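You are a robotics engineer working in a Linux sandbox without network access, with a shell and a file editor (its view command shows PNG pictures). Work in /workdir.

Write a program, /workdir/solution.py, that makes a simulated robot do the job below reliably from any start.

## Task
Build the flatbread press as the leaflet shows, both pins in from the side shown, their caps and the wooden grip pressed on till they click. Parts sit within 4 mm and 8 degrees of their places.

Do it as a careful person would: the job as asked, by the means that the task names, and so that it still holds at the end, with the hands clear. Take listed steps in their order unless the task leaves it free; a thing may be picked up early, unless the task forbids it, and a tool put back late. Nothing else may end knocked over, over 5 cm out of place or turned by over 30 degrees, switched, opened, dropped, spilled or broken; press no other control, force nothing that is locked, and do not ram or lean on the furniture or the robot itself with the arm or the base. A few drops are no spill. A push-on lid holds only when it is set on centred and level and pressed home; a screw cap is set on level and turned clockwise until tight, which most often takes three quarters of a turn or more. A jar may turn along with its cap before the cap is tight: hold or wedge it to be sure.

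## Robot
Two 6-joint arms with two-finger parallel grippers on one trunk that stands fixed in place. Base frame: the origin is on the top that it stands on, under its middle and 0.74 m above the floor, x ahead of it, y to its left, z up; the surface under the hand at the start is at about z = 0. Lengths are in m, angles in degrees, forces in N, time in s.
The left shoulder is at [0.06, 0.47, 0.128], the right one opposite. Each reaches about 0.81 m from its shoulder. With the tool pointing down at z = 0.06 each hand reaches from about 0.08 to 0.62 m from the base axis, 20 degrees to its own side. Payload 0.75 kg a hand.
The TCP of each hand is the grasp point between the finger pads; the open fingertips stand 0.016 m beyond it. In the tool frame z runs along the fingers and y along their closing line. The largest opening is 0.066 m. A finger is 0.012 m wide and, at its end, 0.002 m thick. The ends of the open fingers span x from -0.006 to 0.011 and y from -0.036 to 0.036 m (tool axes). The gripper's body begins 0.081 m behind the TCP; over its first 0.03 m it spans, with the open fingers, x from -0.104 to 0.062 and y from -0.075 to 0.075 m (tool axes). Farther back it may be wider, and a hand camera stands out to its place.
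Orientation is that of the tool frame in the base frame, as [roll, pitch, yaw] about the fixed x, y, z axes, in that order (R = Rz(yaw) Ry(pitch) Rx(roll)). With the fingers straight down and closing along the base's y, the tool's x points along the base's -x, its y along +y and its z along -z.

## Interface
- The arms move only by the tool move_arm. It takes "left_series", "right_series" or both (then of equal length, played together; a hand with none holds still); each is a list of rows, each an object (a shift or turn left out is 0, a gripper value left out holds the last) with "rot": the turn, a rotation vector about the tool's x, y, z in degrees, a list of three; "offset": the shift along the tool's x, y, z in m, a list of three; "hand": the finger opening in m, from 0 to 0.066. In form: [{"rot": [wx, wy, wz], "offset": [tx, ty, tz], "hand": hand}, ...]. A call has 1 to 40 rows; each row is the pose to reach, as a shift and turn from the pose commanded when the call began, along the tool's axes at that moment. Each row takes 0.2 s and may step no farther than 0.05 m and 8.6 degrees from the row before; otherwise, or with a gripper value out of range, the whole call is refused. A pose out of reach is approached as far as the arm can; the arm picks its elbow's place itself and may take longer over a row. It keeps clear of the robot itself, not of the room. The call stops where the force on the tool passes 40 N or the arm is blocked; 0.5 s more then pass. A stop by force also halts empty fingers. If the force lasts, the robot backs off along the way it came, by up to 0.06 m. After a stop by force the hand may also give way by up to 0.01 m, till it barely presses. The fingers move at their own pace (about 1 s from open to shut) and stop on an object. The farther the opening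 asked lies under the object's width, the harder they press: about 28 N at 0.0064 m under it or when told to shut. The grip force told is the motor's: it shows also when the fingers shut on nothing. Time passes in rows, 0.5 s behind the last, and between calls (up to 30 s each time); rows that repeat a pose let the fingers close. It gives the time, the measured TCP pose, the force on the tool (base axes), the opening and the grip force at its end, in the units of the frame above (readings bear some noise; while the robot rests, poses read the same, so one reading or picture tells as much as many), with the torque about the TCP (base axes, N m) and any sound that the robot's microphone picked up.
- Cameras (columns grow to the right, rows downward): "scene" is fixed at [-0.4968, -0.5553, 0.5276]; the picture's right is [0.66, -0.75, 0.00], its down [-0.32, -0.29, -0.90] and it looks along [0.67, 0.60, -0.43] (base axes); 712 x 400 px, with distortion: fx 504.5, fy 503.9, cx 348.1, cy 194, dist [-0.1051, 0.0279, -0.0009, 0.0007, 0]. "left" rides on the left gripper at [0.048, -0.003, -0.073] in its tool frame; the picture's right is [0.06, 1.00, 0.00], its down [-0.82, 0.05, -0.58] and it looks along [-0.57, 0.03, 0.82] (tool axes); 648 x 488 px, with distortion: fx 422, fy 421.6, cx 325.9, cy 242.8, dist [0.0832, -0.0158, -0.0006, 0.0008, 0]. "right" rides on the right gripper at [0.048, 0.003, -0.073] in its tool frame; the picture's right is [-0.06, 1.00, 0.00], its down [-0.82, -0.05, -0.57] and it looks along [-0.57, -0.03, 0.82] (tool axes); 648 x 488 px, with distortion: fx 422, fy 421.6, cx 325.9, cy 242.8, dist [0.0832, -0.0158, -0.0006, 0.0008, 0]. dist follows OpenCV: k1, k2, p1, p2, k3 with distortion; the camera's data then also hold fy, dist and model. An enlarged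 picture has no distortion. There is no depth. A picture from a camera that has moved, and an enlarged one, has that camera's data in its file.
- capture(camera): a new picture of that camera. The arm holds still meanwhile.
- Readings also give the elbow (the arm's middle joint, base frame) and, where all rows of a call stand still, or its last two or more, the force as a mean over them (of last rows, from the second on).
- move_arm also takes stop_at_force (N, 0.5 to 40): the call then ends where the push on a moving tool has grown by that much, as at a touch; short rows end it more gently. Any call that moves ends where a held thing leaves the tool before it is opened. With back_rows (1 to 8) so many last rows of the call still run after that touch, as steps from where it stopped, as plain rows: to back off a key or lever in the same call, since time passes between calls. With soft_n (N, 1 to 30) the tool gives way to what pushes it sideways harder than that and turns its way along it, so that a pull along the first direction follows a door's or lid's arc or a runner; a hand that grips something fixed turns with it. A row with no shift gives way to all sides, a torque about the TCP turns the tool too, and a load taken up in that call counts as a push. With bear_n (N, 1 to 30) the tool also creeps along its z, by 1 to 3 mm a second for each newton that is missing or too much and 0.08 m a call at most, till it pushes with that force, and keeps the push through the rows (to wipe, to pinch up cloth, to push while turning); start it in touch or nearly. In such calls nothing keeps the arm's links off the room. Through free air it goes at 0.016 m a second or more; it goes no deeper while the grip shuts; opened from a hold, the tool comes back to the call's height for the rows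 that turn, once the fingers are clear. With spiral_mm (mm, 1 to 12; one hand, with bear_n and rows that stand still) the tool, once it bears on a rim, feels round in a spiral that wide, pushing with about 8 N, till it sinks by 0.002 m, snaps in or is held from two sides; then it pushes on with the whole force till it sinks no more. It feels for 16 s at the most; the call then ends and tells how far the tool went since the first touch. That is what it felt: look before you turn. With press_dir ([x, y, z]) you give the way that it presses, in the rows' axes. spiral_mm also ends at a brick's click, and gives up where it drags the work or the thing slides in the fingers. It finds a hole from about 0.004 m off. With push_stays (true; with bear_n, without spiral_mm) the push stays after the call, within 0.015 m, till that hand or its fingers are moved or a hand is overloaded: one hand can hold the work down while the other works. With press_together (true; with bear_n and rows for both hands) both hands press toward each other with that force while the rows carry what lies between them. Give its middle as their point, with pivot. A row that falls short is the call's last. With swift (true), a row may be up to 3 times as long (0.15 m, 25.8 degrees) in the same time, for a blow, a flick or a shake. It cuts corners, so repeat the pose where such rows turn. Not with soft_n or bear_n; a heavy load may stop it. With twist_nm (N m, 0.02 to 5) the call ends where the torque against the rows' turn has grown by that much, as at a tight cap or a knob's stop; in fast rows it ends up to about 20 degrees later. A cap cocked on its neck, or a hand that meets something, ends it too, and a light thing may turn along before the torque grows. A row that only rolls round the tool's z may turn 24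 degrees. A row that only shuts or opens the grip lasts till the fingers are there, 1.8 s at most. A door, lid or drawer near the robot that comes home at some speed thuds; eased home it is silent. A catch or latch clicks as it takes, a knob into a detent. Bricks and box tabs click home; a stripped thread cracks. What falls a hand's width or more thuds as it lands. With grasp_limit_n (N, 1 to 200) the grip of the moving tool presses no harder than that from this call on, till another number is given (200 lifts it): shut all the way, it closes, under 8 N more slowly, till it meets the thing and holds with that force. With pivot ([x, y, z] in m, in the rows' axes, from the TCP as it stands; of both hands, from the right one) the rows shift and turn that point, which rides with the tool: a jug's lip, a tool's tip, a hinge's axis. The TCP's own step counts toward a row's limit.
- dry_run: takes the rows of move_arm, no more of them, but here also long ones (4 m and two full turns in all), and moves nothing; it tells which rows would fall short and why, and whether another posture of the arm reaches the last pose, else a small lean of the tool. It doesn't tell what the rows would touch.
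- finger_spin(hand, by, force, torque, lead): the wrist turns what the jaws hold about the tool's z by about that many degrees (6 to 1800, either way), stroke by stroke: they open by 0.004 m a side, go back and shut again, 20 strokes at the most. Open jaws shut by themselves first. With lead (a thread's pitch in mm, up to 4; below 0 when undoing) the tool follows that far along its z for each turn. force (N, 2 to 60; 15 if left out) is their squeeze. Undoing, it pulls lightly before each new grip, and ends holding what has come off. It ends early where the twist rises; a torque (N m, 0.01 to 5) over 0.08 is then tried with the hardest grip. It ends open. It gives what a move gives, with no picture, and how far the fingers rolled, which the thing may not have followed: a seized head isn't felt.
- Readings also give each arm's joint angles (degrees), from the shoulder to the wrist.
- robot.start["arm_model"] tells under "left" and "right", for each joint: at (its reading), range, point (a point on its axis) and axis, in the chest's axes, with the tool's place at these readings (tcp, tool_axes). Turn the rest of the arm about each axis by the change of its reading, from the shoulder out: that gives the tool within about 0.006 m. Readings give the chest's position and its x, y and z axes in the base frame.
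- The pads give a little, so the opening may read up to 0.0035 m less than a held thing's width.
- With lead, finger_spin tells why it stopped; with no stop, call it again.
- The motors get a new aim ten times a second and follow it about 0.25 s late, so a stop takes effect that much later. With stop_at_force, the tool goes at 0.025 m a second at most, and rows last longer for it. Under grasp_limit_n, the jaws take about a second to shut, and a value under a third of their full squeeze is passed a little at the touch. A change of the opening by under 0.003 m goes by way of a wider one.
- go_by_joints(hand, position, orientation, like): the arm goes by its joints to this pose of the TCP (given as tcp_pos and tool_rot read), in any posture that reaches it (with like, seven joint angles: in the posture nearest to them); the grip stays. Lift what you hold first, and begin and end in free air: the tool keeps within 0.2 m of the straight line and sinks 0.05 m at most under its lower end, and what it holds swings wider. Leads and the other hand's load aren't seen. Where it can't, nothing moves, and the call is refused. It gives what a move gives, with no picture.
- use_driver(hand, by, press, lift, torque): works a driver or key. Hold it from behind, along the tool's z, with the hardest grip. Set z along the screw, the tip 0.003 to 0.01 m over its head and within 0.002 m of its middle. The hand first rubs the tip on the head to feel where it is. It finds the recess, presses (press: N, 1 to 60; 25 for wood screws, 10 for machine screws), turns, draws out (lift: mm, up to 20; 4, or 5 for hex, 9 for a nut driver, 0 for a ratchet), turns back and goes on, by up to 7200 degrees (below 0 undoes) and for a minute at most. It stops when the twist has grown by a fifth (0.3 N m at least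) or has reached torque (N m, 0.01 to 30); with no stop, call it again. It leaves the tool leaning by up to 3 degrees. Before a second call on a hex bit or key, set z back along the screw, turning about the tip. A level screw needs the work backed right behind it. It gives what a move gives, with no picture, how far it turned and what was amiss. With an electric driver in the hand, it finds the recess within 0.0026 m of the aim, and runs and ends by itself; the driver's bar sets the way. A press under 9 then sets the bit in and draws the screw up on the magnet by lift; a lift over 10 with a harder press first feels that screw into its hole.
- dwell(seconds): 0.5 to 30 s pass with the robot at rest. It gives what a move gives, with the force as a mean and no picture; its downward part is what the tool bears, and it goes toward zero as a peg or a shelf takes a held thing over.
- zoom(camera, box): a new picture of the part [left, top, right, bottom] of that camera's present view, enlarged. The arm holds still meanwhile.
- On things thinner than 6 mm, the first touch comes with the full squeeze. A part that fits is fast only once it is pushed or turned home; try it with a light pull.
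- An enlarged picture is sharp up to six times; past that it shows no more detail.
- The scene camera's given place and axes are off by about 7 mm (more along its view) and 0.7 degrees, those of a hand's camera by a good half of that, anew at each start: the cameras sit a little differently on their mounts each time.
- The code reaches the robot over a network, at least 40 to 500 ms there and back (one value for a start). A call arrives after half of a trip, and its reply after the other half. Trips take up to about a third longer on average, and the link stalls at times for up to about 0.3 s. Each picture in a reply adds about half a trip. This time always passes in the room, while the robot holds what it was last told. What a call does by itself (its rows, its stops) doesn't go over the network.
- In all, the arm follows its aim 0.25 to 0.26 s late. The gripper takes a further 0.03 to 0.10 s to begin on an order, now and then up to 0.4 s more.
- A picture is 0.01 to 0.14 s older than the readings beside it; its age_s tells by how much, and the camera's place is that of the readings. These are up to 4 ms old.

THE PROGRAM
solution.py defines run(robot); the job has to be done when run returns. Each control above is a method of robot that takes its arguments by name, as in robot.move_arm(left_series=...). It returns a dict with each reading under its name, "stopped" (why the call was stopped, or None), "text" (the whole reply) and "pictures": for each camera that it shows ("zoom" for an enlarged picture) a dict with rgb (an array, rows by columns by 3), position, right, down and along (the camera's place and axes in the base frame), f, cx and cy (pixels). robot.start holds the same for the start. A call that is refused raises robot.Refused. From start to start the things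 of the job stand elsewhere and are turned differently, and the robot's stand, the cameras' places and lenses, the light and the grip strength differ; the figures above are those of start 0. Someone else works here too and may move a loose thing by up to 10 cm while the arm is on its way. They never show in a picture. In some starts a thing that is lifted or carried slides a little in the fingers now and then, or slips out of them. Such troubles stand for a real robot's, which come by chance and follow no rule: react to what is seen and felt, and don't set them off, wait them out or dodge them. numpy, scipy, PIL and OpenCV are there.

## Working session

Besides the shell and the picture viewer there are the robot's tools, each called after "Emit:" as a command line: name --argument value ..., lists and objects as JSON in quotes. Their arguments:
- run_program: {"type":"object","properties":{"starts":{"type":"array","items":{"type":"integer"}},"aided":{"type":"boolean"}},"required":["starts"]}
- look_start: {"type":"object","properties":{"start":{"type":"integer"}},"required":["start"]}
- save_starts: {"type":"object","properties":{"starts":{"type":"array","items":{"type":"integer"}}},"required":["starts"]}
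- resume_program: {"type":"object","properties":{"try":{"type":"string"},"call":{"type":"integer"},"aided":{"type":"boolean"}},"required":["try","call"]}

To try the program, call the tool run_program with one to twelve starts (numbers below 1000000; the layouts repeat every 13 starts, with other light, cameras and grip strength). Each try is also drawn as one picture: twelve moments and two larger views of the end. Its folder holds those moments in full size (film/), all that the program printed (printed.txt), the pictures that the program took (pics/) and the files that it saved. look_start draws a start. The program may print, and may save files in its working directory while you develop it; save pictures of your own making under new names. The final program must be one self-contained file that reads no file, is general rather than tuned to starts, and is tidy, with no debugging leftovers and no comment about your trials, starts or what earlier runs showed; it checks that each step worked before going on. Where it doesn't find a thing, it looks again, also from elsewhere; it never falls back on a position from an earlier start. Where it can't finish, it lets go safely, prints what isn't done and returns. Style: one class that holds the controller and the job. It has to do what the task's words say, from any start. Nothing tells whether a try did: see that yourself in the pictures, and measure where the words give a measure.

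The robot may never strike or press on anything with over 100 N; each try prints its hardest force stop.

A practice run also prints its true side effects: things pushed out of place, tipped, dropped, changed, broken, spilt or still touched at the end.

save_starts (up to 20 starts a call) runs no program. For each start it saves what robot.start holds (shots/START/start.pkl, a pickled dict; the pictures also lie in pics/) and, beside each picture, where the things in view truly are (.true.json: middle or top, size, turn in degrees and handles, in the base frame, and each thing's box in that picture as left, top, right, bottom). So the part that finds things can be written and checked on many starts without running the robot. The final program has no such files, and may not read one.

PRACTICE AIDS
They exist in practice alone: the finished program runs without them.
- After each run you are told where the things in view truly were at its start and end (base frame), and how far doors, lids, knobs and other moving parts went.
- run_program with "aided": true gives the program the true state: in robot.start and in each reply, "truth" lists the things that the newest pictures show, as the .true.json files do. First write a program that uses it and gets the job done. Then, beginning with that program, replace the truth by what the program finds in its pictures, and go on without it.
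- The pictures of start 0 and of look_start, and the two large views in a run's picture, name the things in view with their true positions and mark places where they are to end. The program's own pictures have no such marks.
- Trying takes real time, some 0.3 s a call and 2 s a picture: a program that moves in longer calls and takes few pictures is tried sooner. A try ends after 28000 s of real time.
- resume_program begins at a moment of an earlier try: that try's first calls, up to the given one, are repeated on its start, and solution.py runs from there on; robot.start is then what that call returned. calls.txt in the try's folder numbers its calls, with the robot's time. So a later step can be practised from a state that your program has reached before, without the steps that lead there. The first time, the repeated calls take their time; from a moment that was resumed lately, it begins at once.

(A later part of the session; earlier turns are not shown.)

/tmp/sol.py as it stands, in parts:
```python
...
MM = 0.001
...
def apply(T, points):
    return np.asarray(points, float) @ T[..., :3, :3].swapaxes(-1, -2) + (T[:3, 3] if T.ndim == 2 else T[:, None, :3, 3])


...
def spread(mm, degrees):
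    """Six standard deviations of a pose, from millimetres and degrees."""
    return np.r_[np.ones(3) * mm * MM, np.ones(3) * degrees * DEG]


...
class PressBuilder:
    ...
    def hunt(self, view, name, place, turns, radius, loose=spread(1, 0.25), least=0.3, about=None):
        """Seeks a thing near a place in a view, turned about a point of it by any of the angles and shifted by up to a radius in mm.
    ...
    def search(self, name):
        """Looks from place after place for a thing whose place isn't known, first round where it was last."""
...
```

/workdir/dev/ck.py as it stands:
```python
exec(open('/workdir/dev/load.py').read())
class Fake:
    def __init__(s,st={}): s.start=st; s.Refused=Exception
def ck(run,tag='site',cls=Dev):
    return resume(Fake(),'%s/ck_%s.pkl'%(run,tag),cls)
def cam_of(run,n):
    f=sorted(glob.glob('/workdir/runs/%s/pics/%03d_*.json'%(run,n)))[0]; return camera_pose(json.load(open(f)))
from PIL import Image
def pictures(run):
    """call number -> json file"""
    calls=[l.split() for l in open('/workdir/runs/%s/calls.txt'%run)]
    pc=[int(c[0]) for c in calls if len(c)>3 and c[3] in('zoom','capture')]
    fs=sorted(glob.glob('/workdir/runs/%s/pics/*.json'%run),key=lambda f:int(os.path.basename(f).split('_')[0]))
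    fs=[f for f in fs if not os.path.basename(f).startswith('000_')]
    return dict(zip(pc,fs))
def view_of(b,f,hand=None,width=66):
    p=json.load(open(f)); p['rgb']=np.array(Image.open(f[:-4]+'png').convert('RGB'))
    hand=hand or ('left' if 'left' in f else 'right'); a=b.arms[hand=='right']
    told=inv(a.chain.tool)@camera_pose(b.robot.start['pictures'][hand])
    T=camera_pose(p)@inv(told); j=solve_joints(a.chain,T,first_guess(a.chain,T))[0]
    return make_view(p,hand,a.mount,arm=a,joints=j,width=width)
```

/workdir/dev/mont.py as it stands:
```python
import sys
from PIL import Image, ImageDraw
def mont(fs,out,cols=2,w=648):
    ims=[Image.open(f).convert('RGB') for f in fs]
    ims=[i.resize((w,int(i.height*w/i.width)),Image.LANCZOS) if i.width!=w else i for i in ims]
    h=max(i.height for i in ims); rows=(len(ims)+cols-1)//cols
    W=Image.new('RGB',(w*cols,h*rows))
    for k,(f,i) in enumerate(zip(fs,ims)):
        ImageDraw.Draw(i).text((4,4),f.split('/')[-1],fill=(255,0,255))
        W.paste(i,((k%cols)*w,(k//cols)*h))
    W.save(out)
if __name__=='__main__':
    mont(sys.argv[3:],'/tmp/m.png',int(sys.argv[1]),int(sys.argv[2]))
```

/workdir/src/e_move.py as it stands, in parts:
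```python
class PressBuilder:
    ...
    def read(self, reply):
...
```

Emit:
run_program --starts '[41,43,46,47,50,51]'

```text
start 41: the program ran to its end; ended at 364 s after 193 calls; force stops 2, the hardest at 40 N; side effects: none; picture: runs/048_start41/film.png
truly, at the start (base frame, m): press base middle [0.194, -0.005, 0.033], turned 87.0 degrees; press plate middle [0.123, -0.289, 0.013], turned -104.0 degrees; press lever middle [0.127, 0.145, 0.008], turned 97.0 degrees; hinge pin middle [0.242, 0.326, 0.016], turned 180.0 degrees; hinge pin middle [0.178, 0.326, 0.016], turned 180.0 degrees; wooden grip middle [-0.041, 0.261, 0.012], turned 124.0 degrees; pin cap middle [0.262, -0.176, 0.01], turned -166.0 degrees; pin cap middle [0.324, -0.174, 0.01], turned -159.0 degrees
truly, at the end (base frame, m): press base middle [0.24, -0.012, 0.033], turned 29.0 degrees; press plate middle [0.123, -0.289, 0.013], turned -104.0 degrees; press lever middle [0.13, 0.144, 0.008], turned -84.0 degrees; hinge pin middle [0.242, 0.326, 0.016], turned 180.0 degrees; hinge pin middle [0.178, 0.326, 0.016], turned 180.0 degrees; wooden grip middle [-0.041, 0.261, 0.012], turned 124.0 degrees; pin cap middle [0.262, -0.176, 0.01], turned -166.0 degrees; pin cap middle [0.324, -0.174, 0.01], turned -159.0 degrees
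.6 0.9 0.6 0.9]
#36 gauge 12 [1.7 1.9 1.  1.7 1.  1.  0.6 1.3 0.6 0.9 0.6 0.9]
#36 survey t=71 cpu=14
#54 leaflet [-80.0 -100.0 0.0 | 0.0 0.0 178.0] base [200.1 -9.3 0.0 | 0.0 0.0 176.3] rest [218.3 351.7 16.0 | 0.0 0.0 -90.3] plate [113.9 -287.8 -3.3 | -0.1 0.1 -14.8] lever [246.7 154.6 8.1 | -0.0 -0.0 -173.1] low cap [330.9 -178.8 8.8 | 0.3 0.2 110.1] high cap [268.5 -179.7 8.7 | 0.2 -0.2 103.4] grip [-33.4 254.3 12.8 | -0.1 0.2 33.5] high pin [186.3 351.9 16.0 | 0.0 0.0 -90.3] low pin [250.3 351.6 16.0 | 0.0 0.0 -90.3]
#54 sites 8 22 cpu=73
#54 drag [200.1 -9.3 0.0 | 0.0 0.0 176.3] [(-1, -20, 0), (-1, 0, -42), (1, -40, 0)]
#67 take right base True 40.0 m=0.89 [-92.7 -0.3 58.0 | 179.2 -0.4 179.8]
#76 inspect base moved 4 mm 1 deg False
#77  -> True [228.8 -43.7 -0.3 | 0.1 -0.3 156.7]
#77 drag [228.8 -43.7 -0.3 | 0.1 -0.3 156.7] [(1, -40, 0)]
#85 take left base True 40.1 m=0.93 [-93.4 0.9 43.0 | 179.8 0.3 -0.4]
#92 inspect base moved 7 mm 2 deg False
#93  -> True [246.9 -14.8 -1.6 | -0.0 -0.4 118.3]
#93 START [246.7 154.6 8.1 | -0.0 -0.0 -173.1]
#95 hole up False
#96 grasp lever [246.3 155.3 7.7 | -0.1 0.2 -173.1] [100.5 0.0 13.5 | 180.0 0.0 -0.0] margin 22
#108 take left lever True 15.3 m=1.00 [-99.4 -0.6 14.4 | -179.9 0.4 0.4]
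#109 PUT DOWN lever
 lw 12 lw 20 lw 24#120  at [239.3 150.2 8.4 | -0.3 -0.4 150.1]
#123 inspect lever moved 7 mm 1 deg False
#123 hole up False
 lw 2 lw 12#125 ROLL OVER left [236.4 157.1 7.7 | -0.0 0.0 150.5] [218.9 -3.9 12.9 | -163.0 0.0 0.0]
   #133 stopped: stopped in row 3 (left hand): the force on the tool passed its limit at 40 N (the readings are from after the stop); the commanded pose is now the measured one
#135 take left lever True 9.3 m=0.81 [-219.7 1.3 15.6 | 163.4 -0.3 -0.3]
#142 inspect lever moved 4 mm 1 deg True
#142 hole up True
 lw 8 lw 18#144 ROLL OVER left [231.3 146.8 7.8 | -0.0 0.0 148.8] [218.9 -3.9 12.9 | -163.0 0.0 0.0]
   #153 stopped: stopped in row 3 (left hand): the force on the tool passed its limit at 40 N (the readings are from after the stop); the commanded pose is now the measured one
#155 take left lever True 9.1 m=0.85 [-220.3 2.5 15.3 | 162.9 -0.4 -0.6]
#162 inspect lever moved 8 mm 2 deg False
#162 hole up False
 lw 24#164 grasp lever [224.1 133.8 8.5 | 0.1 -0.1 146.6] [100.5 0.0 13.5 | 180.0 0.0 -0.0] margin 22
#175 take left lever True 15.8 m=1.00 [-100.7 0.8 11.4 | -179.2 -1.0 -0.5]
#176 END lever
#176 LET GO ['lever', None]
#177 PUT DOWN lever
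#192  at [250.7 150.3 7.7 | 2.3 0.6 -173.9]

start 43: the program ran to its end; ended at 461 s after 227 calls; force stops 0; side effects: none; picture: runs/048_start43/film.png
truly, at the start (base frame, m): press base middle [0.178, 0.072, 0.033], turned -12.0 degrees; press plate middle [0.244, 0.347, 0.013], turned -9.0 degrees; press lever middle [0.094, -0.119, 0.008], turned -99.0 degrees; hinge pin middle [0.058, -0.276, 0.016], turned 0.0 degrees; hinge pin middle [0.122, -0.276, 0.016], turned 0.0 degrees; wooden grip middle [0.252, -0.253, 0.012], turned -82.0 degrees; pin cap middle [0.015, 0.218, 0.01], turned -23.0 degrees; pin cap middle [0.049, 0.307, 0.01], turned -19.0 degrees; leaflet middle [0.433, -0.088, 0.133], turned -98.0 degrees
truly, at the end (base frame, m): press base middle [0.229, 0.032, 0.033], turned -163.0 degrees; press plate middle [0.244, 0.347, 0.013], turned -9.0 degrees; press lever middle [0.094, -0.117, 0.008], turned 81.0 degrees; hinge pin middle [0.058, -0.276, 0.016], turned 0.0 degrees; hinge pin middle [0.122, -0.276, 0.016], turned 0.0 degrees; wooden grip middle [0.252, -0.253, 0.012], turned -82.0 degrees; pin cap middle [0.015, 0.218, 0.01], turned -23.0 degrees; pin cap middle [0.049, 0.307, 0.01], turned -19.0 degrees; leaflet middle [0.433, -0.088, 0.133], turned -98.0 degrees
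 1.1 0.5 0.6 0.8 0.5 0.7 0.4 0.6]
#32 gauge 12 [1.3 0.7 1.  1.6 1.1 0.5 0.6 0.8 0.5 0.7 0.4 0.6]
#32 survey t=67 cpu=14
#50 leaflet [350.0 -70.0 0.0 | 0.0 0.0 -8.0] base [182.3 72.6 0.0 | 0.0 0.0 78.6] rest [97.0 -302.5 16.0 | 0.0 0.0 90.3] plate [246.8 333.0 -2.5 | -0.1 -0.1 81.7] lever [-11.8 -102.9 8.0 | 0.0 0.0 -8.2] low cap [18.7 216.4 8.9 | 0.1 -0.0 -110.4] high cap [53.6 307.3 8.7 | 0.1 0.0 -103.9] grip [257.0 -253.6 11.3 | 0.1 0.0 -171.7] high pin [65.0 -302.6 16.0 | 0.0 0.0 90.3] low pin [129.0 -302.3 16.0 | 0.0 0.0 90.3]
#50 sites 8 22 cpu=71
#50 drag [182.3 72.6 0.0 | 0.0 0.0 78.6] [(1, -60, 0), (-1, -70, 0), (1, -30, 0)]
#61 take left base True 39.9 m=0.91 [-92.4 1.3 40.8 | 179.2 -0.7 -0.5]
#70  -> True [229.6 36.9 -0.9 | -0.4 0.4 19.1]
#70 drag [229.6 36.9 -0.9 | -0.4 0.4 19.1] [(-1, -60, 0), (1, -30, 0)]
#78 take left base True 39.9 m=0.86 [-93.1 0.3 58.0 | -180.0 -0.3 179.8]
#86 inspect base moved 4 mm 1 deg False
#87  -> True [234.7 94.3 -0.6 | -0.4 -0.1 -40.0]
#87 drag [234.7 94.3 -0.6 | -0.4 -0.1 -40.0] [(1, -40, 0)]
#98 take left base True 40.0 m=0.86 [99.9 -0.4 43.4 | 179.6 0.8 179.9]
#105 inspect base moved 6 mm 4 deg False
#106  -> True [211.7 75.7 0.0 | 0.2 -0.4 -74.3]
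#106 START [-11.8 -102.9 8.0 | 0.0 0.0 -8.2]
#108 hole up False
#109 grasp lever [-11.7 -103.5 8.7 | 0.1 0.2 -8.1] [102.3 0.0 14.0 | 180.0 10.0 -0.0] margin 22
#122 take right lever True 15.6 m=1.00 [-98.7 -0.8 31.0 | -179.2 10.0 0.4]
#123 PUT DOWN lever
 lw 24#141  at [90.1 29.2 9.3 | -0.6 -0.3 -60.2]
#144 inspect lever moved 7 mm 1 deg False
#144 hole up False
 lw 24#145 ROLL OVER right [93.3 23.5 8.7 | 0.0 0.1 -60.2] [225.9 -3.9 12.9 | 163.0 0.0 180.0]
#158 take right lever True 9.1 m=0.81 [226.6 -0.1 14.4 | 163.3 -0.3 180.0]
#166 SEARCH lever [ 0.148 -0.069  0.   ]
#172  found lever [102.5 29.7 8.4 | 0.1 -0.0 -61.9]
#174 inspect lever moved 9 mm 1 deg True
#174 hole up True
 lw 24#175 ROLL OVER right [102.3 29.2 7.7 | -0.0 -0.1 -61.7] [225.9 -3.9 12.9 | 163.0 0.0 180.0]
#187 take right lever True 9.1 m=0.89 [225.6 -0.2 16.3 | 162.7 0.2 180.0]
#195 SEARCH lever [ 0.156 -0.064  0.   ]
#197  found lever [115.8 38.0 8.1 | 0.1 -0.1 -64.0]
#199 inspect lever moved 12 mm 2 deg False
#199 hole up False
#200 grasp lever [115.4 38.8 8.4 | 0.1 -0.1 -64.2] [102.3 0.0 14.0 | 180.0 10.0 -0.0] margin 21
#211 take right lever True 15.5 m=1.00 [-98.6 -0.3 30.5 | -179.4 9.6 0.1]
#212 END lever
#212 LET GO [None, 'lever']
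#213 PUT DOWN lever
#226  at [-17.8 -99.4 8.3 | 1.0 0.5 -8.2]

start 46: the program ran to its end; ended at 343 s after 183 calls; force stops 0; side effects: none; picture: runs/048_start46/film.png
truly, at the start (base frame, m): press base middle [0.177, 0.082, 0.033], turned 15.0 degrees; press plate middle [0.287, 0.343, 0.013], turned 83.0 degrees; press lever middle [0.217, -0.078, 0.008], turned -91.0 degrees; hinge pin middle [0.058, -0.276, 0.016], turned 0.0 degrees; hinge pin middle [0.122, -0.276, 0.016], turned 0.0 degrees; wooden grip middle [0.247, -0.199, 0.012], turned -78.0 degrees; pin cap middle [0.011, 0.156, 0.01], turned 22.0 degrees; pin cap middle [-0.023, 0.221, 0.01], turned -5.0 degrees; leaflet middle [0.485, -0.077, 0.133], turned -85.0 degrees
truly, at the end (base frame, m): press base middle [0.217, 0.065, 0.033], turned -169.0 degrees; press plate middle [0.287, 0.343, 0.013], turned 83.0 degrees; press lever middle [0.209, -0.098, 0.008], turned 92.0 degrees; hinge pin middle [0.058, -0.276, 0.016], turned 0.0 degrees; hinge pin middle [0.122, -0.276, 0.016], turned 0.0 degrees; wooden grip middle [0.247, -0.199, 0.012], turned -78.0 degrees; pin cap middle [0.011, 0.156, 0.01], turned 22.0 degrees; pin cap middle [-0.023, 0.221, 0.01], turned -5.0 degrees; leaflet middle [0.485, -0.077, 0.133], turned -85.0 degrees
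#34 gauge 12 [1.1 0.7 0.3 1.  0.9 1.4 0.5 0.9 0.8 0.2 0.7 0.5]
#34 gauge 12 [1.1 0.7 0.3 1.  0.9 1.4 0.5 0.9 0.8 0.2 0.7 0.5]
#34 survey t=61 cpu=16
#52 leaflet [380.0 -90.0 0.0 | 0.0 0.0 4.0] base [169.8 80.0 0.0 | 0.0 0.0 105.2] rest [83.8 -304.5 16.0 | 0.0 0.0 89.9] plate [297.5 338.6 -2.0 | 0.2 -0.3 173.3] lever [97.3 -80.3 8.5 | -0.1 -0.1 -0.6] low cap [-30.9 218.5 8.9 | 0.0 -0.0 -96.9] high cap [2.4 157.7 6.9 | 0.0 -0.3 -69.5] grip [240.6 -202.1 12.5 | -0.0 0.1 -167.3] high pin [51.8 -304.5 16.0 | 0.0 0.0 89.9] low pin [115.8 -304.6 16.0 | 0.0 0.0 89.9]
#52 sites 3 22 cpu=50
#52 drag [169.8 80.0 0.0 | 0.0 0.0 105.2] [(-1, 70, 0), (1, 70, 0), (-1, 30, 0)]
#60 take left base True 39.8 m=0.89 [100.1 0.4 58.9 | 179.9 -0.5 0.2]
#69  -> True [206.1 125.9 -0.2 | 0.5 -0.3 174.3]
#69 drag [206.1 125.9 -0.2 | 0.5 -0.3 174.3] [(1, 70, 0), (-1, 40, 0)]
#81 take left base True 40.3 m=0.89 [-93.0 -1.2 41.8 | -178.5 -0.1 0.2]
#89 inspect base moved 5 mm 1 deg False
#90  -> True [225.5 61.2 -1.5 | 0.2 -0.2 -118.2]
#90 drag [225.5 61.2 -1.5 | 0.2 -0.2 -118.2] [(-1, 0, -28), (-1, 40, 0), (-1, 0, 14)]
#104 take left base True 39.8 m=0.93 [-93.3 1.4 57.2 | -179.3 0.2 179.5]
#115 inspect base moved 8 mm 4 deg False
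#116  -> True [210.2 61.5 1.0 | -0.2 -1.3 -78.8]
#116 START [97.3 -80.3 8.5 | -0.1 -0.1 -0.6]
#118 hole up False
#118 ROLL OVER right [97.6 -79.5 7.6 | -0.1 -0.2 -0.6] [225.9 3.9 12.9 | -163.0 0.0 -180.0]
#132 take right lever True 8.9 m=0.87 [225.3 0.0 13.9 | -163.6 -0.3 -180.0]
#139 inspect lever moved 12 mm 2 deg True
#139 hole up True
#139 ROLL OVER right [91.6 -93.5 7.5 | -0.1 -0.0 1.4] [225.9 3.9 12.9 | -163.0 0.0 -180.0]
#150 take right lever True 8.8 m=0.92 [226.8 -2.9 14.2 | -163.4 -0.3 179.3]
#157 inspect lever moved 7 mm 0 deg False
#157 hole up False
#158 grasp lever [90.3 -104.1 7.9 | 0.1 0.0 1.8] [100.5 0.0 13.5 | 180.0 0.0 -0.0] margin 10
#169 take right lever True 15.6 m=1.00 [-100.3 -0.2 14.3 | -179.1 0.3 0.1]
#170 END lever
#170 LET GO [None, 'lever']
#171 PUT DOWN lever
#182  at [85.8 -104.5 5.0 | -0.2 0.0 2.0]

start 47: the program ran to its end; ended at 491 s after 295 calls; force stops 0; side effects: none; picture: runs/048_start47/film.png
truly, at the start (base frame, m): press base middle [0.2, -0.006, 0.033], turned 110.0 degrees; press plate middle [0.055, -0.269, 0.013], turned -47.0 degrees; press lever middle [0.127, 0.234, 0.008], turned 85.0 degrees; hinge pin middle [0.242, 0.326, 0.016], turned 180.0 degrees; hinge pin middle [0.178, 0.326, 0.016], turned 180.0 degrees; wooden grip middle [0.038, 0.32, 0.012], turned 117.0 degrees; pin cap middle [0.209, -0.199, 0.01], turned 158.0 degrees; pin cap middle [0.278, -0.253, 0.01], turned -155.0 degrees
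truly, at the end (base frame, m): press base middle [0.244, 0.056, 0.033], turned 140.0 degrees; press plate middle [0.055, -0.269, 0.013], turned -47.0 degrees; press lever middle [0.127, 0.235, 0.008], turned -95.0 degrees; hinge pin middle [0.242, 0.326, 0.016], turned 180.0 degrees; hinge pin middle [0.178, 0.326, 0.016], turned 180.0 degrees; wooden grip middle [0.038, 0.32, 0.012], turned 117.0 degrees; pin cap middle [0.209, -0.199, 0.01], turned 158.0 degrees; pin cap middle [0.278, -0.253, 0.01], turned -155.0 degrees
False 65.8 m=0.00 
#92 SEARCH base [0.227 0.05  0.   ]
#94  found base [161.0 -22.9 0.7 | -0.2 -0.1 -129.5]
#96 inspect base moved 98 mm 1 deg False
#97  -> True [161.7 -22.4 0.4 | -0.1 0.1 -129.4]
#97 drag [161.7 -22.4 0.4 | -0.1 0.1 -129.4] [(-1, -10, 0), (-1, 0, -84), (-1, 10, 0), (-1, 0, -28)]
#104 take left base True 40.0 m=0.92 [-93.3 0.1 58.4 | -179.8 0.0 -180.0]
   #109 stopped: stopped in row 3 (left hand): the held thing left the tool; the commanded pose is now the measured one
#116 SEARCH base [0.265 0.066 0.   ]
#118  found base [217.1 19.3 1.5 | -0.2 -0.3 -141.2]
#120 inspect base moved 66 mm 18 deg False
#121  -> True [218.1 19.6 0.9 | -0.1 0.0 -141.2]
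#121 drag [218.1 19.6 0.9 | -0.1 0.0 -141.2] [(-1, 0, -28), (-1, 10, 0), (-1, 0, -14)]
#130 take left base True 39.9 m=0.87 [-93.4 -0.5 58.4 | -180.0 0.2 -179.7]
#142  -> True [241.9 55.5 0.7 | -0.0 0.1 -130.1]
#142 START [237.2 224.9 8.7 | -0.1 -0.0 175.5]
#144 hole up False
 lw 24#146 grasp lever [238.3 224.1 8.6 | -0.1 0.0 175.5] [100.5 0.0 13.5 | 180.0 0.0 -0.0] margin 22
#158 take left lever True 15.5 m=1.00 [-100.8 -0.3 13.3 | -179.7 0.1 0.2]
#159 PUT DOWN lever
 lw 24 lw 24 lw 24#171  at [240.0 240.6 9.0 | -1.0 -0.3 -179.6]
#176 inspect lever moved 4 mm 1 deg False
#176 hole up False
 lw 22#177 ROLL OVER left [236.1 241.9 8.2 | 0.0 -0.0 -179.9] [218.9 -3.9 12.9 | -163.0 0.0 0.0]
#183 take left lever False 66.2 m=0.59 
#188 hole up False
 lw 22#189 ROLL OVER left [236.2 241.8 8.3 | 0.0 -0.1 -179.8] [218.9 -3.9 12.9 | -163.0 0.0 0.0]
#199 take left lever True 9.0 m=0.60 [-217.7 0.5 16.8 | 162.9 0.3 -0.1]
#206 inspect lever moved 10 mm 2 deg True
#206 hole up True
 lw 24#208 grasp lever [237.2 229.9 8.3 | -0.0 -0.1 178.7] [100.5 0.0 13.5 | 180.0 0.0 -0.0] margin 22
#221 take left lever True 14.9 m=0.92 [-100.4 0.2 12.7 | -179.0 -0.0 -0.1]
#222 PUT DOWN lever
 lw 24 lw 24 lw 24#240  at [239.9 239.5 8.9 | -0.5 -0.1 -180.0]
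#245 inspect lever moved 3 mm 1 deg True
#245 hole up True
 lw 22#246 ROLL OVER left [242.3 240.6 8.2 | 0.0 -0.1 179.6] [218.9 -3.9 12.9 | -163.0 0.0 0.0]
#257 take left lever True 9.4 m=0.62 [-217.1 -1.8 17.6 | 163.2 0.7 0.5]
#264 inspect lever moved 7 mm 1 deg False
#264 hole up False
 lw 24#266 grasp lever [242.6 232.4 8.2 | -0.0 -0.1 179.0] [100.5 0.0 13.5 | 180.0 0.0 -0.0] margin 22
#280 take left lever True 15.8 m=1.00 [-100.9 0.2 12.2 | -178.3 -0.6 -0.2]
#281 END lever
#281 LET GO ['lever', None]
#282 PUT DOWN lever
 lw 24#292  at [242.5 222.9 5.8 | -0.9 -0.3 175.5]

start 50: the program ran to its end; ended at 598 s after 358 calls; force stops 4, the hardest at 49 N; side effects: none; picture: runs/048_start50/film.png
truly, at the start (base frame, m): press base middle [0.191, 0.037, 0.033], turned 0.0 degrees; press plate middle [0.04, -0.286, 0.013], turned -41.0 degrees; press lever middle [0.051, 0.212, 0.008], turned 97.0 degrees; hinge pin middle [0.192, 0.326, 0.016], turned 180.0 degrees; hinge pin middle [0.128, 0.326, 0.016], turned 180.0 degrees; wooden grip middle [-0.039, 0.307, 0.012], turned 110.0 degrees; pin cap middle [0.195, -0.11, 0.01], turned 148.0 degrees; pin cap middle [0.254, -0.201, 0.01], turned -164.0 degrees
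truly, at the end (base frame, m): press base middle [0.228, 0.093, 0.033], turned 4.0 degrees; press plate middle [0.04, -0.286, 0.013], turned -41.0 degrees; press lever middle [0.05, 0.212, 0.008], turned -83.0 degrees; hinge pin middle [0.192, 0.326, 0.016], turned 180.0 degrees; hinge pin middle [0.128, 0.326, 0.016], turned 180.0 degrees; wooden grip middle [-0.039, 0.307, 0.012], turned 110.0 degrees; pin cap middle [0.195, -0.11, 0.01], turned 148.0 degrees; pin cap middle [0.254, -0.201, 0.01], turned -164.0 degrees
175 take left lever True 15.4 m=0.94 [-100.5 -0.1 12.7 | -179.1 -0.3 -0.0]
#176 PUT DOWN lever
 lw 24 lw 24#186  at [240.5 239.4 8.7 | -0.0 0.0 -179.8]
#191 inspect lever moved 2 mm 1 deg True
#191 hole up True
 lw 24#192 ROLL OVER left [241.9 239.3 7.3 | 0.0 0.4 -179.5] [218.9 -3.9 12.9 | -163.0 0.0 0.0]
#205 take left lever False 29.0 m=0.64 
#211 inspect lever moved 5 mm 1 deg True
#211 hole up True
 lw 24#212 ROLL OVER left [242.1 239.2 7.3 | 0.0 0.4 -179.4] [218.9 -3.9 12.9 | -163.0 0.0 0.0]
#221 take left lever False 29.2 m=0.69 
#227 inspect lever moved 5 mm 1 deg True
#227 hole up True
 lw 24#228 ROLL OVER left [242.2 239.3 7.3 | -0.0 0.4 -179.5] [218.9 -3.9 12.9 | -163.0 0.0 0.0]
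   #238 stopped: stopped in row 8 (left hand): the force on the tool passed its limit at 47 N (the readings are from after the stop); the commanded pose is now the measured one
#240 take left lever False 28.9 m=0.69 
Trouble: the lever can't be picked up.
#243 LET GO [None, None]
#248 inspect lever moved 4 mm 1 deg True
#248 hole up True
 lw 24#249 ROLL OVER left [242.1 238.8 7.2 | -0.0 0.3 -179.5] [218.9 -3.9 12.9 | -163.0 0.0 0.0]
   #259 stopped: stopped in row 8 (left hand): the force on the tool passed its limit at 49 N (the readings are from after the stop); the commanded pose is now the measured one
#261 take left lever False 29.5 m=0.68 
#267 inspect lever moved 4 mm 1 deg True
#267 hole up True
 lw 24#268 ROLL OVER left [242.0 238.9 7.1 | -0.0 0.3 -179.5] [218.9 -3.9 12.9 | -163.0 0.0 0.0]
   #276 stopped: stopped in row 6 (left hand): the force on the tool passed its limit at 40 N (the readings are from after the stop); the commanded pose is now the measured one
#278 take left lever False 29.2 m=0.66 
#284 inspect lever moved 5 mm 1 deg True
#284 hole up True
 lw 24#285 ROLL OVER left [241.7 239.3 7.2 | 0.0 0.4 -179.4] [218.9 -3.9 12.9 | -163.0 0.0 0.0]
#296 take left lever False 29.0 m=0.68 
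#302 inspect lever moved 4 mm 1 deg True
#302 hole up True
 lw 24#303 ROLL OVER left [242.1 239.1 7.1 | -0.0 0.3 -179.5] [218.9 -3.9 12.9 | -163.0 0.0 0.0]
#313 take left lever True 8.8 m=0.66 [-219.7 1.4 18.9 | 163.7 0.2 -0.4]
#320 inspect lever moved 16 mm 2 deg False
#320 hole up False
 lw 24#322 grasp lever [242.8 218.8 7.3 | -0.0 0.4 177.9] [100.5 0.0 13.5 | 180.0 0.0 -0.0] margin 22
#336 take left lever True 15.7 m=1.00 [-100.8 -0.4 12.3 | -178.9 -0.4 0.2]
#337 END lever
#337 LET GO ['lever', None]
#338 PUT DOWN lever
 lw 24#355  at [168.1 225.5 4.0 | 0.0 0.3 -172.4]

start 51: the program ran to its end; ended at 256 s after 151 calls; force stops 0; side effects: none; picture: runs/048_start51/film.png
truly, at the start (base frame, m): press base middle [0.15, -0.006, 0.033], turned -5.0 degrees; press plate middle [0.067, -0.26, 0.013], turned -80.0 degrees; press lever middle [0.056, 0.235, 0.008], turned 91.0 degrees; hinge pin middle [0.192, 0.326, 0.016], turned 180.0 degrees; hinge pin middle [0.128, 0.326, 0.016], turned 180.0 degrees; wooden grip middle [0.064, 0.182, 0.012], turned 76.0 degrees; pin cap middle [0.272, -0.097, 0.01], turned 159.0 degrees; pin cap middle [0.249, -0.188, 0.01], turned 152.0 degrees
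truly, at the end (base frame, m): press base middle [0.17, -0.009, 0.033], turned -23.0 degrees; press plate middle [0.067, -0.26, 0.013], turned -80.0 degrees; press lever middle [0.055, 0.256, 0.008], turned -86.0 degrees; hinge pin middle [0.192, 0.326, 0.016], turned 180.0 degrees; hinge pin middle [0.128, 0.326, 0.016], turned 180.0 degrees; wooden grip middle [0.064, 0.182, 0.012], turned 76.0 degrees; pin cap middle [0.272, -0.097, 0.01], turned 159.0 degrees; pin cap middle [0.249, -0.188, 0.01], turned 152.0 degrees
#38 gauge 12 [0.8 0.9 0.8 1.  0.6 0.9 0.5 0.2 0.7 0.6 0.3 0.6]
#38 gauge 12 [0.8 0.9 0.8 1.  0.6 0.9 0.5 0.2 0.7 0.6 0.3 0.6]
#38 survey t=74 cpu=17
#56 leaflet [-110.0 40.0 0.0 | 0.0 0.0 180.0] base [143.9 -4.9 0.0 | 0.0 0.0 85.8] rest [153.2 353.0 16.0 | 0.0 0.0 -89.7] plate [49.0 -263.5 -3.7 | -0.2 -0.0 10.4] lever [161.8 238.6 6.8 | 0.0 0.3 -178.6] low cap [268.3 -96.7 8.2 | 0.2 -0.1 68.2] high cap [247.1 -181.9 8.4 | 0.0 0.1 63.5] grip [57.7 183.0 12.0 | -0.1 0.2 -14.0] high pin [121.2 352.9 16.0 | 0.0 0.0 -89.7] low pin [185.2 353.2 16.0 | 0.0 0.0 -89.7]
#56 sites 9 22 cpu=67
#56 drag [143.9 -4.9 0.0 | 0.0 0.0 85.8] [(1, -20, 0), (-1, 0, 42), (-1, 20, 0)]
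#64 take left base True 40.0 m=0.92 [100.1 0.3 41.9 | -179.9 -0.1 -179.9]
#72  -> True [163.4 -8.2 -0.3 | -0.0 0.1 67.0]
#72 START [161.8 238.6 6.8 | 0.0 0.3 -178.6]
#76 hole up False
 lw 24 lw 24#78 ROLL OVER left [162.1 238.7 6.4 | 0.0 0.4 -178.4] [225.9 3.9 12.9 | -163.0 0.0 -180.0]
#90 take left lever True 9.3 m=0.86 [225.2 1.0 15.4 | -163.1 -0.2 -179.7]
#101 inspect lever moved 12 mm 3 deg True
#101 hole up True
 lw 24 lw 24#103 ROLL OVER left [161.2 255.0 7.2 | 0.0 0.7 -176.0] [225.9 3.9 12.9 | -163.0 0.0 -180.0]
#114 take left lever True 9.1 m=0.82 [225.6 -0.8 17.5 | -162.8 0.1 179.8]
   #117 move_arm left hand out of reach, approached as far as the arm can: row 3 (row 3: the arm would meet the robot's body; short by 0.009 m and 1.0 degrees)
#125 inspect lever moved 9 mm 1 deg False
#125 hole up False
 lw 24#127 grasp lever [161.4 265.6 6.5 | -0.1 0.5 -175.2] [100.5 0.0 13.5 | 180.0 0.0 -0.0] margin 22
#137 take left lever True 15.6 m=1.00 [-100.7 0.7 14.2 | 180.0 0.1 -0.4]
#138 END lever
#138 LET GO ['lever', None]
#139 PUT DOWN lever
 lw 24#148  at [167.7 268.3 2.5 | -0.5 0.5 -175.1]
```

```bash
cd /workdir && cp old/solution_044.py solution.py; ls runs/048_start50/ov | sed -n '1,60p' | tr '\n' ' '; ls runs/048_start41/ov | tr '\n' ' '; ls runs/048_start43/ov | tr '\n' ' '; grep -v "   look" runs/048_start50/printed.txt | sed -n '12,34p' | cut -c1-170
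```

```text
0061_base.jpg 0063_base.jpg 0065_base.jpg 0067_base.jpg 0072_lever.jpg 0080_lever.jpg 0108_lever.jpg 0114_lever.jpg 0126_lever.jpg 0132_lever.jpg 0144_lever.jpg 0150_lever.jpg 0161_lever.jpg 0169_lever.jpg 0191_lever.jpg 0199_lever.jpg 0211_lever.jpg 0217_lever.jpg 0227_lever.jpg 0234_lever.jpg 0248_lever.jpg 0255_lever.jpg 0267_lever.jpg 0273_lever.jpg 0284_lever.jpg 0290_lever.jpg 0302_lever.jpg 0308_lever.jpg 0320_lever.jpg 0327_lever.jpg 0058_base.jpg 0076_base.jpg 0081_base.jpg 0092_base.jpg 0095_lever.jpg 0100_lever.jpg 0123_lever.jpg 0129_lever.jpg 0142_lever.jpg 0148_lever.jpg 0162_lever.jpg 0169_lever.jpg 0053_base.jpg 0069_base.jpg 0073_base.jpg 0086_base.jpg 0090_base.jpg 0105_base.jpg 0108_lever.jpg 0114_lever.jpg 0144_lever.jpg 0149_lever.jpg 0166_lever.jpg 0168_lever.jpg 0170_lever.jpg 0172_lever.jpg 0174_lever.jpg 0180_lever.jpg 0195_lever.jpg 0197_lever.jpg 0199_lever.jpg 0204_lever.jpg #68 START [163.6 223.0 7.6 | 0.4 0.3 -172.5]
#72 hole up False
 lw 24#74 grasp lever [163.2 224.3 7.4 | 0.5 0.3 -172.1] [100.5 0.0 13.5 | 180.0 0.0 -0.0] margin 22
#87 take left lever True 15.3 m=1.00 [-101.1 -0.1 13.6 | -180.0 -0.2 0.0]
#88 PUT DOWN lever
 lw 24 lw 24 lw 24#103  at [240.4 239.2 8.5 | 0.7 0.2 180.0]
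#108 inspect lever moved 5 mm 1 deg False
#108 hole up False
 lw 24#109 ROLL OVER left [236.3 237.8 7.0 | -0.0 0.3 180.0] [218.9 -3.9 12.9 | -163.0 0.0 0.0]
#120 take left lever False 28.9 m=0.71 
#126 inspect lever moved 5 mm 1 deg False
#126 hole up False
 lw 24#127 ROLL OVER left [236.4 237.7 7.2 | -0.0 0.3 179.9] [218.9 -3.9 12.9 | -163.0 0.0 0.0]
   #136 stopped: stopped in row 8 (left hand): the force on the tool passed its limit at 47 N (the readings are from after the stop); the commanded pose is now the measur
#138 take left lever False 29.1 m=0.67 
#144 inspect lever moved 4 mm 1 deg False
#144 hole up False
 lw 24#145 ROLL OVER left [236.7 237.6 7.3 | 0.1 0.4 180.0] [218.9 -3.9 12.9 | -163.0 0.0 0.0]
#154 take left lever True 9.1 m=0.65 [-218.7 1.1 18.5 | 162.9 0.2 -0.3]
#161 inspect lever moved 15 mm 1 deg True
#161 hole up True
 lw 24#163 grasp lever [236.5 217.8 7.3 | -0.0 0.4 177.5] [100.5 0.0 13.5 | 180.0 0.0 -0.0] margin 22
#175 take left lever True 15.4 m=0.94 [-100.5 -0.1 12.7 | -179.1 -0.3 -0.0]
```

```bash
cd /workdir && python3 dev/mont.py 3 520 runs/048_start50/ov/0132_lever.jpg runs/048_start50/ov/0234_lever.jpg runs/048_start41/ov/0129_lever.jpg runs/048_start43/ov/0149_lever.jpg runs/048_start43/ov/0166_lever.jpg runs/048_start43/ov/0195_lever.jpg
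```

```text
(no output)
```

View /tmp/m.png

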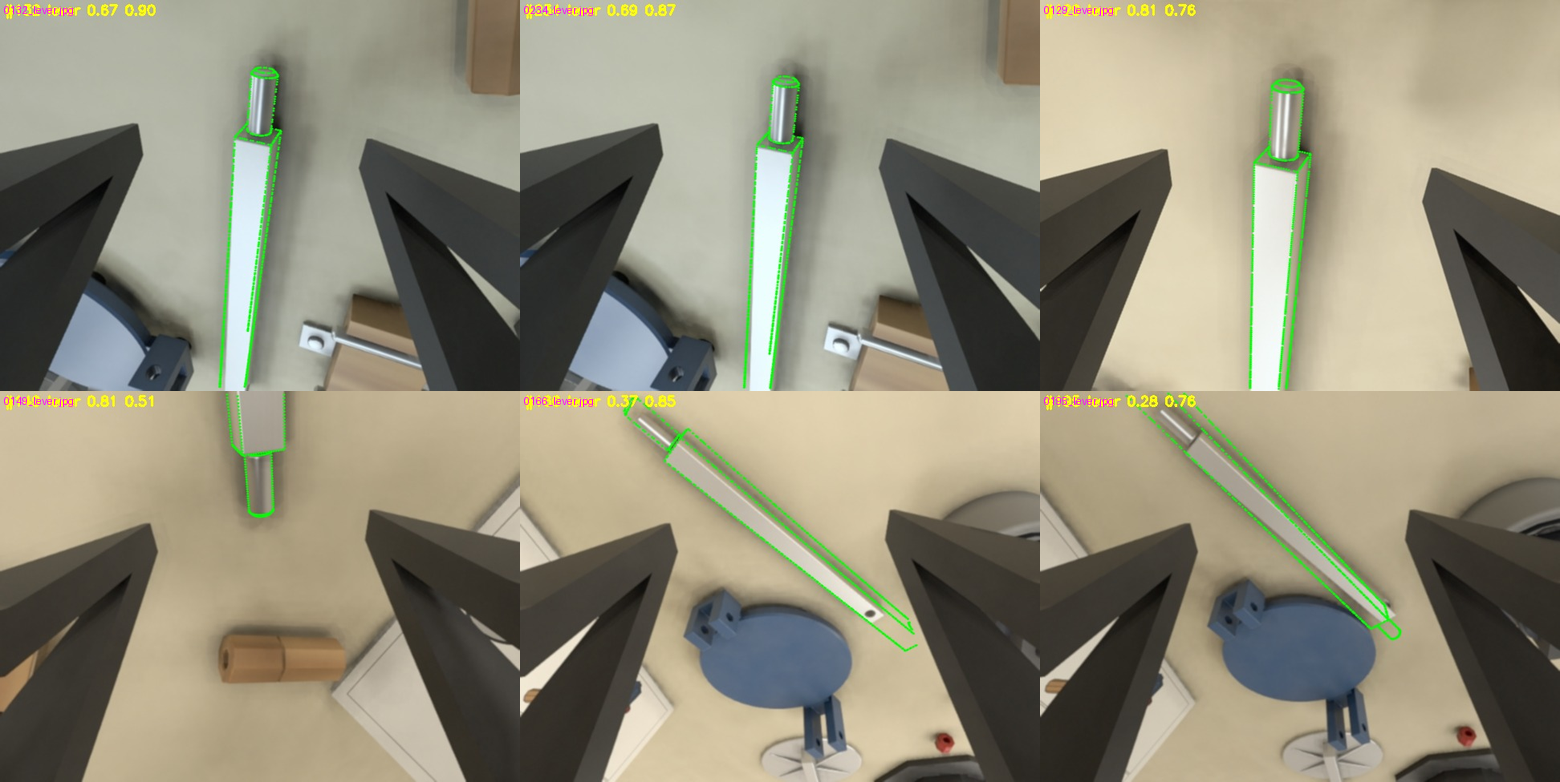

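```bash
cd /workdir && cat > /tmp/t4.py <<'E'
exec(open('/workdir/dev/ck.py').read())
import re as _re
for run in sorted(glob.glob('/workdir/runs/048_start*')):
    run=os.path.basename(run); pics=pictures(run); log=open('/workdir/runs/%s/printed.txt'%run).read()
    for f in sorted(glob.glob('/workdir/runs/%s/ck_roll_*.pkl'%run),key=lambda f:int(_re.findall(r'(\d+)\.pkl',f)[0]))[:4]:
        n0=int(_re.findall(r'(\d+)\.pkl',f)[0]); b=ck(run,'roll_%d'%n0,PressBuilder); n=min(k for k in pics if k>n0)
        hand=_re.search(r'#%d ROLL OVER (\w+)'%n0,log)[1]; res=_re.search(r'#%d ROLL OVER[\s\S]*?take (.*)'%n0,log)[1]
        v=view_of(b,pics[n],hand); P=b.places['lever']; out=[]; first=None
        for loose in (spread(1,.25),spread(3,.75),spread(6,1.5)):
            fd=b.hunt(v,'lever',P,(-6,-3,0,3,6),9,loose,least=0.1,about=np.array([0.222,0,0]))
            p=apply(fd.place,(0.222,0,0))/MM; first=p if first is None else first
            out.append('%.2f %s'%(fd.match,(p-first+(0,0,first[2])).round(1)))
        print(run[-2:],n0,out,res[-62:])
E
python3 /tmp/t4.py
```

```text
41 125 ['0.82 [0.  0.  7.2]', '0.82 [ 0.3 -0.4  6.7]', '0.79 [ 0.3 -0.3  6.9]'] left lever True 9.3 m=0.81 [-219.7 1.3 15.6 | 163.4 -0.3 -0.3]
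41 144 ['0.85 [0. 0. 7.]', '0.84 [ 0.1 -0.1  6.8]', '0.47 [ 4.3 -7.1 -7.4]'] left lever True 9.1 m=0.85 [-220.3 2.5 15.3 | 162.9 -0.4 -0.6]
43 145 ['0.80 [0. 0. 6.]', '0.93 [ 0.4 -0.2  5.1]', '0.64 [ 2.7 -1.1  0.6]'] ght lever True 9.1 m=0.81 [226.6 -0.1 14.4 | 163.3 -0.3 180.0]
43 175 ['0.88 [0.  0.  5.5]', '0.93 [ 0.1 -0.1  5.4]', '0.82 [ 0.2 -0.1  5.6]'] ight lever True 9.1 m=0.89 [225.6 -0.2 16.3 | 162.7 0.2 180.0]
46 118 ['0.87 [0. 0. 6.]', '0.88 [ 0.1 -0.   6. ]', '0.90 [0.  0.  6.1]'] ht lever True 8.9 m=0.87 [225.3 0.0 13.9 | -163.6 -0.3 -180.0]
46 139 ['0.92 [0. 0. 6.]', '0.95 [0.1 0.  6. ]', '0.95 [ 0.1 -0.   5.9]'] ht lever True 8.8 m=0.92 [226.8 -2.9 14.2 | -163.4 -0.3 179.3]
47 177 ['0.62 [0.  0.  4.7]', '0.70 [ 1.8 -1.3  0.6]', '0.63 [ 2.2 -1.7 -0.7]'] left lever False 66.2 m=0.59 
47 189 ['0.63 [0.  0.  6.6]', '0.68 [ 2.4 -1.7  1. ]', '0.63 [ 2.8 -1.9  0.4]'] left lever True 9.0 m=0.60 [-217.7 0.5 16.8 | 162.9 0.3 -0.1]
47 246 ['0.61 [0.  0.  6.8]', '0.68 [ 2.6 -1.7  0.9]', '0.62 [ 2.9 -2.  -0.3]'] left lever True 9.4 m=0.62 [-217.1 -1.8 17.6 | 163.2 0.7 0.5]
50 109 ['0.71 [0.  0.  1.4]', '0.77 [ 2.2 -1.3 -2.7]', '0.70 [ 2.3 -1.2 -2.6]'] left lever False 28.9 m=0.71 
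50 127 ['0.69 [0.  0.  1.7]', '0.72 [ 2.2 -1.2 -2.3]', '0.76 [ 2.4 -1.1 -1.7]'] left lever False 29.1 m=0.67 
50 145 ['0.65 [0.  0.  2.7]', '0.75 [ 2.6 -1.7 -2.6]', '0.68 [ 2.7 -1.6 -2.9]'] left lever True 9.1 m=0.65 [-218.7 1.1 18.5 | 162.9 0.2 -0.3]
50 192 ['0.66 [0.  0.  1.6]', '0.77 [ 2.4 -1.5 -2.7]', '0.70 [ 2.1 -0.9 -0.9]'] left lever False 29.0 m=0.64 
51 78 ['0.84 [0.  0.  3.8]', '0.88 [-0.7  0.4  2.4]', '0.89 [-0.8  0.4  2.5]'] ft lever True 9.3 m=0.86 [225.2 1.0 15.4 | -163.1 -0.2 -179.7]
51 103 ['0.82 [0.  0.  2.9]', '0.83 [-0.3  0.   2.9]', '0.83 [-0.4 -0.   3. ]'] eft lever True 9.1 m=0.82 [225.6 -0.8 17.5 | -162.8 0.1 179.8]
```

```bash
cd /workdir && sed -i 's/for loose in (.*/for loose in (spread(1,.25),spread(.3,.25),spread(.2,.05)):/' /tmp/t4.py && python3 /tmp/t4.py | cut -c1-110
```

```text
41 125 ['0.82 [0.  0.  7.2]', '0.81 [-0.1  0.   7.2]', '0.82 [-0.1  0.1  7.2]'] left lever True 9.3 m=0.81 [-2
41 144 ['0.85 [0. 0. 7.]', '0.85 [-0.   0.1  7.1]', '0.85 [ 0.  -0.   6.9]'] left lever True 9.1 m=0.85 [-220.
43 145 ['0.80 [0. 0. 6.]', '0.80 [0.  0.  5.9]', '0.80 [-0.2  0.1  6.4]'] ght lever True 9.1 m=0.81 [226.6 -0.
43 175 ['0.88 [0.  0.  5.5]', '0.88 [-0.1  0.   5.6]', '0.84 [-0.2  0.1  6. ]'] ight lever True 9.1 m=0.89 [22
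46 118 ['0.87 [0. 0. 6.]', '0.87 [-0.1  0.1  6.3]', '0.87 [-0.1  0.1  6.3]'] ht lever True 8.9 m=0.87 [225.3 0
46 139 ['0.92 [0. 0. 6.]', '0.92 [-0.1  0.1  6.2]', '0.91 [-0.1  0.1  6.2]'] ht lever True 8.8 m=0.92 [226.8 -
47 177 ['0.62 [0.  0.  4.7]', '0.57 [-0.8  0.8  7.2]', '0.59 [-0.4  0.4  6. ]'] left lever False 66.2 m=0.59 
47 189 ['0.63 [0.  0.  6.6]', '0.57 [0.4 0.1 5.9]', '0.55 [0.3 0.2 6.1]'] left lever True 9.0 m=0.60 [-217.7 0
47 246 ['0.61 [0.  0.  6.8]', '0.58 [ 0.4 -0.   5.6]', '0.61 [ 0.4 -0.1  5.6]'] left lever True 9.4 m=0.62 [-2
50 109 ['0.71 [0.  0.  1.4]', '0.67 [-0.6  0.4  2.6]', '0.69 [-0.6  0.3  2.6]'] left lever False 28.9 m=0.71 
50 127 ['0.69 [0.  0.  1.7]', '0.70 [-0.3  0.2  2.6]', '0.69 [-0.4  0.3  2.8]'] left lever False 29.1 m=0.67 
50 145 ['0.65 [0.  0.  2.7]', '0.69 [-0.1  0.   2.7]', '0.69 [-0.2  0.   2.7]'] left lever True 9.1 m=0.65 [-2
50 192 ['0.66 [0.  0.  1.6]', '0.65 [-1.1  0.7  3.7]', '0.65 [-1.1  0.7  3.9]'] left lever False 29.0 m=0.64 
51 78 ['0.84 [0.  0.  3.8]', '0.85 [ 0.1 -0.1  4.2]', '0.77 [ 0.3 -0.2  4.4]'] ft lever True 9.3 m=0.86 [225.2
51 103 ['0.82 [0.  0.  2.9]', '0.81 [ 0.2 -0.2  3.6]', '0.81 [ 0.3 -0.2  3.5]'] eft lever True 9.1 m=0.82 [225
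```

```bash
cd /workdir && sed -i "s/P=b.places\['lever'\]/P=b.bedded('lever')/" /tmp/t4.py && python3 /tmp/t4.py | cut -c1-110; python3 - <<'E'
import cv2,numpy as np
im=cv2.imread('/workdir/runs/048_start47/ov/0195_lever.jpg') if __import__('os').path.exists('/workdir/runs/048_start47/ov/0195_lever.jpg') else None
import glob; print(glob.glob('/workdir/runs/048_start47/ov/01[89]*'))
E
```

```text
41 125 ['0.82 [0.  0.  7.3]', '0.81 [-0.  -0.   7.2]', '0.81 [ 0.  -0.1  7.1]'] left lever True 9.3 m=0.81 [-2
41 144 ['0.86 [0.  0.  7.1]', '0.85 [ 0.  -0.   7.1]', '0.85 [ 0. -0.  7.]'] left lever True 9.1 m=0.85 [-220.
43 145 ['0.81 [0.  0.  5.9]', '0.80 [0.  0.  5.8]', '0.80 [-0.1  0.1  6.2]'] ght lever True 9.1 m=0.81 [226.6 
43 175 ['0.88 [0.  0.  5.7]', '0.88 [ 0.1 -0.   5.5]', '0.83 [-0.   0.   5.7]'] ight lever True 9.1 m=0.89 [22
46 118 ['0.86 [0. 0. 6.]', '0.87 [-0.  0.  6.]', '0.88 [-0.1  0.1  6.2]'] ht lever True 8.9 m=0.87 [225.3 0.0 
46 139 ['0.91 [0.  0.  6.1]', '0.92 [-0.1  0.1  6.3]', '0.91 [-0.1  0.1  6.3]'] ht lever True 8.8 m=0.92 [226.
47 177 ['0.54 [0.  0.  6.2]', '0.61 [0.4 0.  5.5]', '0.59 [0.2 0.1 5.6]'] left lever False 66.2 m=0.59 
47 189 ['0.63 [0.  0.  5.4]', '0.58 [0.1 0.3 5.4]', '0.57 [0.  0.3 5.4]'] left lever True 9.0 m=0.60 [-217.7 0
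47 246 ['0.62 [0.  0.  6.4]', '0.61 [ 0.3 -0.   5.2]', '0.62 [ 0.4 -0.1  5.1]'] left lever True 9.4 m=0.62 [-2
50 109 ['0.68 [0.  0.  2.8]', '0.63 [-0.5  0.6  4.7]', '0.59 [-0.8  0.6  4.9]'] left lever False 28.9 m=0.71 
50 127 ['0.66 [0.  0.  3.1]', '0.63 [-0.4  0.5  4.9]', '0.63 [-0.7  0.5  4.9]'] left lever False 29.1 m=0.67 
50 145 ['0.66 [0.  0.  3.1]', '0.67 [-0.4  0.3  4.1]', '0.63 [-0.5  0.4  4.5]'] left lever True 9.1 m=0.65 [-2
50 192 ['0.63 [0.  0.  2.7]', '0.65 [-0.8  0.4  4.1]', '0.65 [-0.8  0.4  4.2]'] left lever False 29.0 m=0.64 
51 78 ['0.84 [0.  0.  4.4]', '0.80 [ 0.3 -0.3  5.2]', '0.76 [ 0.4 -0.3  5.4]'] ft lever True 9.3 m=0.86 [225.2
51 103 ['0.82 [0.  0.  4.2]', '0.83 [ 0.5 -0.4  5.5]', '0.81 [ 0.2 -0.   4.4]'] eft lever True 9.1 m=0.82 [225
['/workdir/runs/048_start47/ov/0194_lever.jpg', '/workdir/runs/048_start47/ov/0183_lever.jpg', '/workdir/runs/048_start47/ov/0188_lever.jpg']
```

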